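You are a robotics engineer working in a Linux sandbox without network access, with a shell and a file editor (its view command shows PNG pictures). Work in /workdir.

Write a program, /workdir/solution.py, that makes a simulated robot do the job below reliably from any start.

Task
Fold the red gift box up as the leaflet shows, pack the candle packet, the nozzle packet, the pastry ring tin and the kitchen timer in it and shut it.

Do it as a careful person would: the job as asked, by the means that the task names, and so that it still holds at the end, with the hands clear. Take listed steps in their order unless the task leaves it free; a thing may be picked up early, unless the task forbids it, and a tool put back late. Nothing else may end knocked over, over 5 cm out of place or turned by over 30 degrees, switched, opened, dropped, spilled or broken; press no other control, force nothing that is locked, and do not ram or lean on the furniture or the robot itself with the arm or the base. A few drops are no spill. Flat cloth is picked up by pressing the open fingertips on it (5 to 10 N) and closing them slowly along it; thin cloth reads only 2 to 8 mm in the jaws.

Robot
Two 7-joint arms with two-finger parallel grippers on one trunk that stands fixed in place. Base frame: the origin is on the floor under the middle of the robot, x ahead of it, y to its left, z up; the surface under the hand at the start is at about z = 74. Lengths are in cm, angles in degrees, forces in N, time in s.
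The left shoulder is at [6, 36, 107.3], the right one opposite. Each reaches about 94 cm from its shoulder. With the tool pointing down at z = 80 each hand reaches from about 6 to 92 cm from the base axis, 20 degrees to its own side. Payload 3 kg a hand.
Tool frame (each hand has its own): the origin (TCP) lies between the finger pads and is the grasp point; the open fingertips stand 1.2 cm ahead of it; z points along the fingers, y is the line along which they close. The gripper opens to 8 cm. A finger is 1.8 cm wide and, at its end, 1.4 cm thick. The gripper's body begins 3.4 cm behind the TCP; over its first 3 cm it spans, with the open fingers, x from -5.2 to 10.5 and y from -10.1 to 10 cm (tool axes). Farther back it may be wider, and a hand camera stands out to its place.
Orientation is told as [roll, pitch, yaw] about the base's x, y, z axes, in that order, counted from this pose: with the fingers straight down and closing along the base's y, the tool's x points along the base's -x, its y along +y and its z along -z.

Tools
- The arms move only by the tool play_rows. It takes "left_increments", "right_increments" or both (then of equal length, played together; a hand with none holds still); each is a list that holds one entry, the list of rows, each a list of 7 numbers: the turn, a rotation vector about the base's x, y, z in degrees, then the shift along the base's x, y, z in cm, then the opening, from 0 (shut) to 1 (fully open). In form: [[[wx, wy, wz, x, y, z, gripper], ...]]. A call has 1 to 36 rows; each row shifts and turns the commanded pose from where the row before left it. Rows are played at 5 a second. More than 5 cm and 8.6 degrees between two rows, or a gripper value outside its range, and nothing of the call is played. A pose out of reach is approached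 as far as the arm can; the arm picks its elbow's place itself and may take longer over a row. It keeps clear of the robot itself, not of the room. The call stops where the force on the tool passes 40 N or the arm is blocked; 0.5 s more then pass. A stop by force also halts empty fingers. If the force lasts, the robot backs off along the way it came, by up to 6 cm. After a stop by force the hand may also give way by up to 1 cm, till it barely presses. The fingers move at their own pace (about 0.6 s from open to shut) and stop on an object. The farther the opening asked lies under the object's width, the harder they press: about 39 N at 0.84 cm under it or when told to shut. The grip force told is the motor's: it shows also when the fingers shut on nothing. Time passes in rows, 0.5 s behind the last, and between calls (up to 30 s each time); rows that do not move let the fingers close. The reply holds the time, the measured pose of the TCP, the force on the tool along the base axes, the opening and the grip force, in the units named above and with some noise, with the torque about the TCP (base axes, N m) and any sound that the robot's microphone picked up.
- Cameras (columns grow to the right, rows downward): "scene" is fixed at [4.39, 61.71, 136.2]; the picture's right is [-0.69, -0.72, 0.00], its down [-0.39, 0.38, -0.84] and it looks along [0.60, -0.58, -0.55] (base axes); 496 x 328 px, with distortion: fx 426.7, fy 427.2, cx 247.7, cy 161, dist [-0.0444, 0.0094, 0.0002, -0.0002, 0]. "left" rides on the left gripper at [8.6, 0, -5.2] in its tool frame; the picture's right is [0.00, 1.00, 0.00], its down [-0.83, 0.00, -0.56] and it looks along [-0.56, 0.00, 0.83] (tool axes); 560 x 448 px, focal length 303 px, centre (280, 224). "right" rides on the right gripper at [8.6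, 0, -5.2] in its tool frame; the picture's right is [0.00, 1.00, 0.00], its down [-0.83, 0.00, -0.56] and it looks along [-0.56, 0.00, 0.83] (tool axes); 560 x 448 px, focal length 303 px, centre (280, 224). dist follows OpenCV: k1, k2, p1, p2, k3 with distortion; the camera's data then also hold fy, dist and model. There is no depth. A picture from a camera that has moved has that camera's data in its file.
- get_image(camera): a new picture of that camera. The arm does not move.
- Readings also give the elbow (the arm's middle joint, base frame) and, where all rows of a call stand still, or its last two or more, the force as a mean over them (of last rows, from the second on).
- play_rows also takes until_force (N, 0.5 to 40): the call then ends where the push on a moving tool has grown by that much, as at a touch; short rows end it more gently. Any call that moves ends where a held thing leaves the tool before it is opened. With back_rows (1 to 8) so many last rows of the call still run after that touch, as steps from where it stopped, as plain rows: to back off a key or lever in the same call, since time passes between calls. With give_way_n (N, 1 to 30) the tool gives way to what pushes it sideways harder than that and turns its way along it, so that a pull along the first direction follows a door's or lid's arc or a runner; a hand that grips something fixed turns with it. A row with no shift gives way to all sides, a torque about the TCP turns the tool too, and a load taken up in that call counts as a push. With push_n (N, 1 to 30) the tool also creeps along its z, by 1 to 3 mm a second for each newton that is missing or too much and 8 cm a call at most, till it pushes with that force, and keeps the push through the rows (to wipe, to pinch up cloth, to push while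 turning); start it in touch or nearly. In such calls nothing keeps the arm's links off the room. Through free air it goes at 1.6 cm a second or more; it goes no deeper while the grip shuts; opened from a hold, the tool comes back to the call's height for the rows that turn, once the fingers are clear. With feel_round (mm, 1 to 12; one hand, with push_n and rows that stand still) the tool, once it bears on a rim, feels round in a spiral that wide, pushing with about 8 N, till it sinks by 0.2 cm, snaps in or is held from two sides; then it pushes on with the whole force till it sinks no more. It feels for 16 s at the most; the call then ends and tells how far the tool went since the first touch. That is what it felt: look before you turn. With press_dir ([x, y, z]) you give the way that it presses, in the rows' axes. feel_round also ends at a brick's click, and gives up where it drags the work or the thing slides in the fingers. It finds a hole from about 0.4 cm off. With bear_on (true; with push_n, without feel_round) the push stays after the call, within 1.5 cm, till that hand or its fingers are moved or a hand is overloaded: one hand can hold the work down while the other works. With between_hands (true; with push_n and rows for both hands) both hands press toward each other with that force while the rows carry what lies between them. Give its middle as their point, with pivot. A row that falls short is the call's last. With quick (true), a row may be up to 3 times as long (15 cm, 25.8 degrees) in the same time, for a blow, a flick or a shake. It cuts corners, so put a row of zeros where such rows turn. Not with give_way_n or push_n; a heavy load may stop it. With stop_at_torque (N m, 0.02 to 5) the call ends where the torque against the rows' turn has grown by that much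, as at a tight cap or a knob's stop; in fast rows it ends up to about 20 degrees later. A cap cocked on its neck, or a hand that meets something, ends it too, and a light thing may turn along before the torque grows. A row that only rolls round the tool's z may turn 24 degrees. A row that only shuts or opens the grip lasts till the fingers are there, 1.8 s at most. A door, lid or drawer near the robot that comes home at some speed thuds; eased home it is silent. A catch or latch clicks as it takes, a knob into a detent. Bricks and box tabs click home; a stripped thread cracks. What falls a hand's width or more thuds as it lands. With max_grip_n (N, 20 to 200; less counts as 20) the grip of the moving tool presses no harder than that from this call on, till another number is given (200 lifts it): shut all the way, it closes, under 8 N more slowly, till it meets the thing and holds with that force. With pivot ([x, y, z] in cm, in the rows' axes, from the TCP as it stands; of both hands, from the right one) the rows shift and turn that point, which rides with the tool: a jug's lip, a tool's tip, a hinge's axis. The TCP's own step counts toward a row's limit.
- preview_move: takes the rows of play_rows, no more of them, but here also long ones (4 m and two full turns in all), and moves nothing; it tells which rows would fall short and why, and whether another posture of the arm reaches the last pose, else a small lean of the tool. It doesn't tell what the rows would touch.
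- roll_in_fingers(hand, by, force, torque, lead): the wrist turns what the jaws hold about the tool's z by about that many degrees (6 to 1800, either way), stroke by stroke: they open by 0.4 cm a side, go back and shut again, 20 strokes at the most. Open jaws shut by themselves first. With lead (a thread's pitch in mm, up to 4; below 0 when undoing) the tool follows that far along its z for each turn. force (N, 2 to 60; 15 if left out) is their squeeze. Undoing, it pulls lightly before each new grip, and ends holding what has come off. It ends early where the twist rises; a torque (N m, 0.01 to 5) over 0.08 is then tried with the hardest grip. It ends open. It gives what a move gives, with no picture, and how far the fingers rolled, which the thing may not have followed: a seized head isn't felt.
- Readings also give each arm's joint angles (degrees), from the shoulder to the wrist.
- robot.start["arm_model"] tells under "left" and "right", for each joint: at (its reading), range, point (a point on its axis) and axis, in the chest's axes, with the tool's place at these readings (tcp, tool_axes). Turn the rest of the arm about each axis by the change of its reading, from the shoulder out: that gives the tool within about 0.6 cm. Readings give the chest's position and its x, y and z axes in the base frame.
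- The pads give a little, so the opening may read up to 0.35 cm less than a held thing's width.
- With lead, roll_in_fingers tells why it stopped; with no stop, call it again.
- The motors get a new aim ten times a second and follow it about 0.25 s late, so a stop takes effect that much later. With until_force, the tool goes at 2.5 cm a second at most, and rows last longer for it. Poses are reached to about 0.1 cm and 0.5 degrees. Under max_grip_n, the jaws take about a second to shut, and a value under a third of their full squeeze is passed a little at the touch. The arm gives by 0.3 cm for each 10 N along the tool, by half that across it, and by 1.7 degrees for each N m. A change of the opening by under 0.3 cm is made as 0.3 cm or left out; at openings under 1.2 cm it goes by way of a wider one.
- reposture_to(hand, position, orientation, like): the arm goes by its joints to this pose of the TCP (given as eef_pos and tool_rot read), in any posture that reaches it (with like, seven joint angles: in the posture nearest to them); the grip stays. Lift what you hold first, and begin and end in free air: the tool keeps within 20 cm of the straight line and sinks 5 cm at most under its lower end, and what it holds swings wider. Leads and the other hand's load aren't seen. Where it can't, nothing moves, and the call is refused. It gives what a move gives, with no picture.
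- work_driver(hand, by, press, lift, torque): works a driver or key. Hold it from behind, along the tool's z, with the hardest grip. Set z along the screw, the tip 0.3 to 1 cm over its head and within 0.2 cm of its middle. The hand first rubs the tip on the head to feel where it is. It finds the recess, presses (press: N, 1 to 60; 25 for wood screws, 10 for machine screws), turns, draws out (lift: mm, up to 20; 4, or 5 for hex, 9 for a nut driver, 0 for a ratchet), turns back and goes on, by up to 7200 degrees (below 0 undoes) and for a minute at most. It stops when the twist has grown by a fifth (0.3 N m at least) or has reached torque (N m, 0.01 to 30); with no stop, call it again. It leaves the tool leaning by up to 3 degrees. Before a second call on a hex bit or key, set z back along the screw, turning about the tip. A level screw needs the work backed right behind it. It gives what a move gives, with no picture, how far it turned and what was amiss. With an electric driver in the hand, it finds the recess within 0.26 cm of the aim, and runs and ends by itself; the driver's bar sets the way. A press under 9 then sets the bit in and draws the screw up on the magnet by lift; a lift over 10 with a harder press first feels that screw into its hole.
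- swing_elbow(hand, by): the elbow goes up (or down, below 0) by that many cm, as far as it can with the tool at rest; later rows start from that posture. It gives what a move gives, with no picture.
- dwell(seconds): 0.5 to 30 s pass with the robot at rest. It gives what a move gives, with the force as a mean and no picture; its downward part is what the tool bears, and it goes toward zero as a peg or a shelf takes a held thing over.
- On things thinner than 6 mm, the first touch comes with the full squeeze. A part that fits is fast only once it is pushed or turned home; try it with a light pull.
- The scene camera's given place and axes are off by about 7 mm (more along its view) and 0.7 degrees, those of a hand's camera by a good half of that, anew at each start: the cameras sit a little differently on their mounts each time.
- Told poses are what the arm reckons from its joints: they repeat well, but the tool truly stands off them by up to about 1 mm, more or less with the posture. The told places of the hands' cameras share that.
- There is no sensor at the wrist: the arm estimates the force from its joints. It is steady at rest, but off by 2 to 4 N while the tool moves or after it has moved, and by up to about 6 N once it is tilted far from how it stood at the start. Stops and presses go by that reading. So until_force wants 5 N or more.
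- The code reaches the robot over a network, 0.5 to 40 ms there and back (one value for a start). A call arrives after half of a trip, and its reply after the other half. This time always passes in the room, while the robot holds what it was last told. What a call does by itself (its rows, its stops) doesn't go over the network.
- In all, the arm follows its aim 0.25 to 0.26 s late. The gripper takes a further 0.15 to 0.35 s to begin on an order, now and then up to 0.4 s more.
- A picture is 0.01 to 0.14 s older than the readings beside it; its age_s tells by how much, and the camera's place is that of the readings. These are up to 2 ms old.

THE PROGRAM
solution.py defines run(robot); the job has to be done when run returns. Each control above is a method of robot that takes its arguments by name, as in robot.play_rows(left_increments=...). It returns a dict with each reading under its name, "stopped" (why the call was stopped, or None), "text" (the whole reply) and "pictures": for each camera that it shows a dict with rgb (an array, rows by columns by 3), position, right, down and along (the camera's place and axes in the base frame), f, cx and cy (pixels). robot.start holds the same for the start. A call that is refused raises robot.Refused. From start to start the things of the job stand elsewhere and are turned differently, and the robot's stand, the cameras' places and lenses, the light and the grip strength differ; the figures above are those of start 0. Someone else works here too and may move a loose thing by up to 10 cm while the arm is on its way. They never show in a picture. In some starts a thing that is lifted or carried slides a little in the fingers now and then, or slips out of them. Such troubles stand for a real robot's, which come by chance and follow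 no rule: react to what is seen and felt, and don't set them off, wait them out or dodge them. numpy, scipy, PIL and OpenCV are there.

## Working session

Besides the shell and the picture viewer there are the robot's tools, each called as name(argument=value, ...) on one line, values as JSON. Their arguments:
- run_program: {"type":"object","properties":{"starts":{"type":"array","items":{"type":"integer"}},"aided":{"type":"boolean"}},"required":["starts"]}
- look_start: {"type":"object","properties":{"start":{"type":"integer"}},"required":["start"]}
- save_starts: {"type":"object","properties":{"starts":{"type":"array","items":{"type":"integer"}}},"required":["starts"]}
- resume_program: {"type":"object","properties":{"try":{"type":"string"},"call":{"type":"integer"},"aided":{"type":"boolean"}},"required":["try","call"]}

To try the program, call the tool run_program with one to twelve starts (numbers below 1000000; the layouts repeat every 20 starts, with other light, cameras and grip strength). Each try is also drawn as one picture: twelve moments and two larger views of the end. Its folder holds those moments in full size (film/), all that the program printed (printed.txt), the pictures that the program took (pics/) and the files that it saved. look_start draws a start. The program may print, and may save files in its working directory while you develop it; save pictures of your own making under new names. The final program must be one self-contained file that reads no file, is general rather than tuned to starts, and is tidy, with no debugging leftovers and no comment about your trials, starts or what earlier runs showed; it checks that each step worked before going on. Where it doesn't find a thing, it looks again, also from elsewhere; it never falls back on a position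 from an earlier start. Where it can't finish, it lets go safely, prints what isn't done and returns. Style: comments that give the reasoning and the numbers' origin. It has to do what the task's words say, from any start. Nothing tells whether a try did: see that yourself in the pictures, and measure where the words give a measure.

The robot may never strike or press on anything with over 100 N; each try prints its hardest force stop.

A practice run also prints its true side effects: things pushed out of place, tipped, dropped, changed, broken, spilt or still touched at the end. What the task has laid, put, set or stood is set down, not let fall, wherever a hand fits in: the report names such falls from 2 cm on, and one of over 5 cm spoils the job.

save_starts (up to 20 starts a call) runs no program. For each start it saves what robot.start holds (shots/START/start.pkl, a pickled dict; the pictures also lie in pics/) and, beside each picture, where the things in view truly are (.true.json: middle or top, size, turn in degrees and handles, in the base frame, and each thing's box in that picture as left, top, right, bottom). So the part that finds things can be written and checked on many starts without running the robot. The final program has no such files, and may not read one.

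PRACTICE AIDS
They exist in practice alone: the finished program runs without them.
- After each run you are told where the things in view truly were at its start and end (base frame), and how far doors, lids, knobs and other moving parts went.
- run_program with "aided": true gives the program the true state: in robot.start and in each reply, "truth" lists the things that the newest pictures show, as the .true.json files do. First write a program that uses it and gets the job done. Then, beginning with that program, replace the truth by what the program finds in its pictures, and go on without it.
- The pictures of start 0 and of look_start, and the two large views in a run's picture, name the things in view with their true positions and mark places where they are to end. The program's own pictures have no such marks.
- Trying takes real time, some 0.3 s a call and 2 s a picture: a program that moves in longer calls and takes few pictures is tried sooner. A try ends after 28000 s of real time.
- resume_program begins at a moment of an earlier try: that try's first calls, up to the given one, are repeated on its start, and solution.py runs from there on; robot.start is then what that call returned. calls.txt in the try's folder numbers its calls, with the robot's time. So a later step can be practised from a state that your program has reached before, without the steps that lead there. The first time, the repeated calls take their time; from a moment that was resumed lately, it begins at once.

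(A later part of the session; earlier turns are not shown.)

View /workdir/v/m.png

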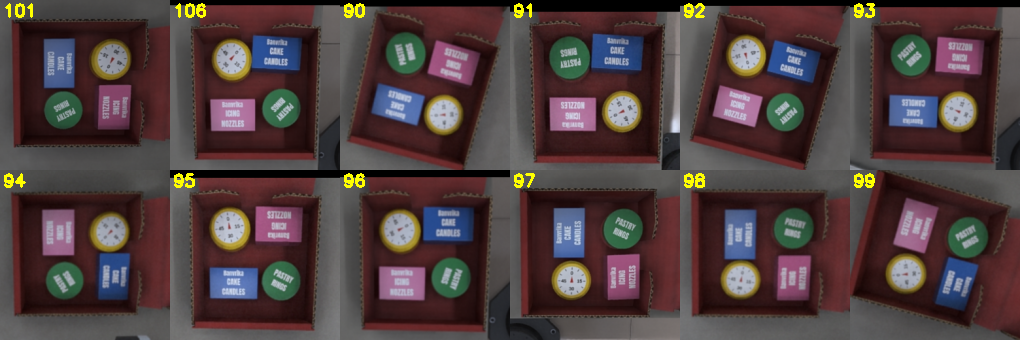

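```bash
cd /workdir && md5sum solution.py final_v2.py && python3 -m py_compile solution.py && wc -l solution.py && grep -nE "open\(|pickle|imwrite|truth|\.save\(|np\.load" solution.py; ls runs | tail -14; ls runs/082_start95
```

```text
352ae102e5cea3a520fc67af396b885b  solution.py
352ae102e5cea3a520fc67af396b885b  final_v2.py
2036 solution.py
081_start88
081_start89
082_start101
082_start106
082_start90
082_start91
082_start92
082_start93
082_start94
082_start95
082_start96
082_start97
082_start98
082_start99
calls.txt
film
film.png
pics
printed.txt
solution.py
```

View /workdir/runs/082_start95/film.png

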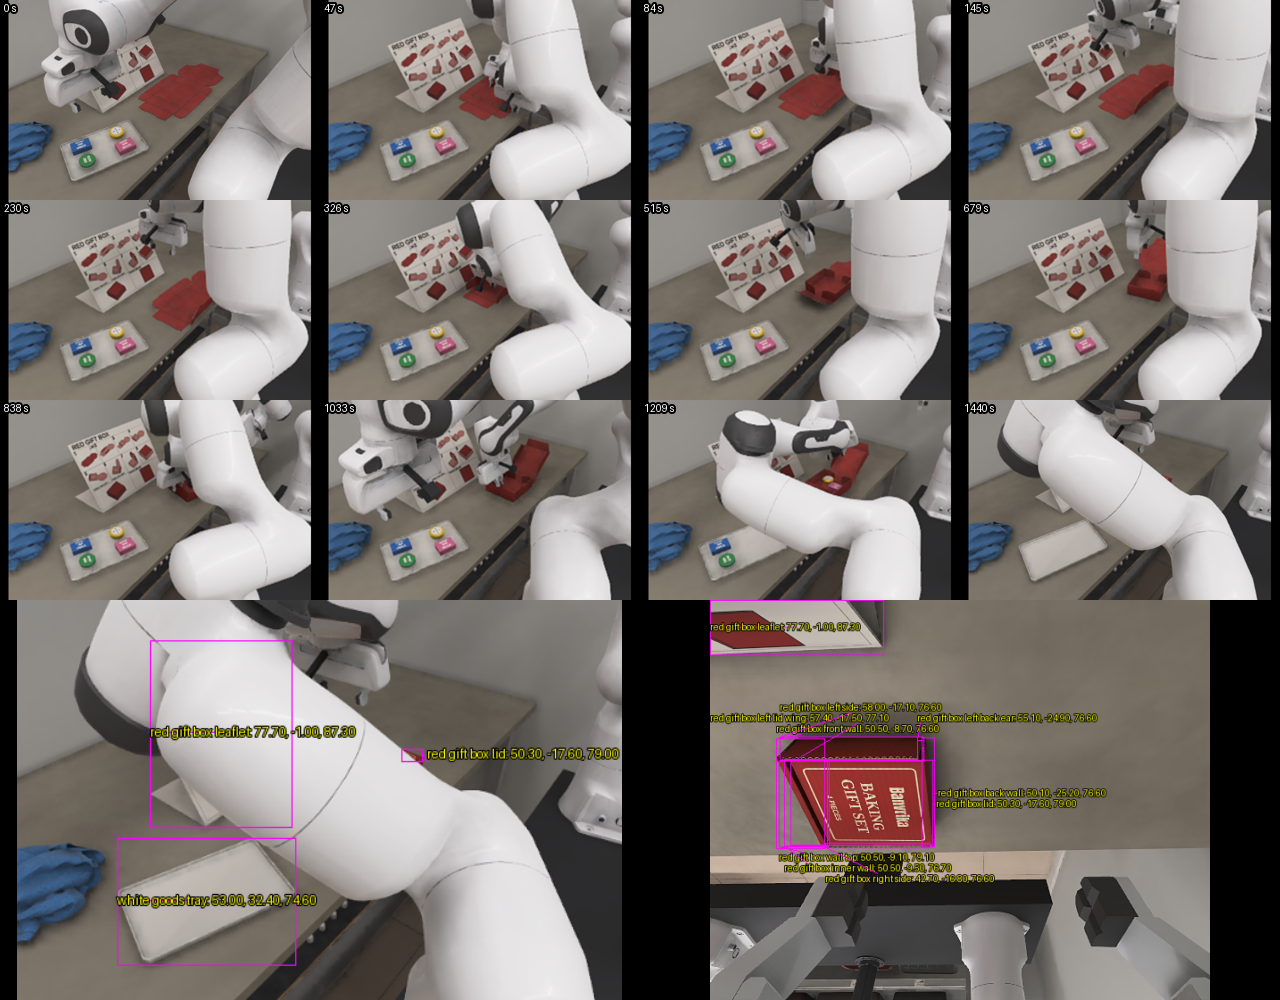

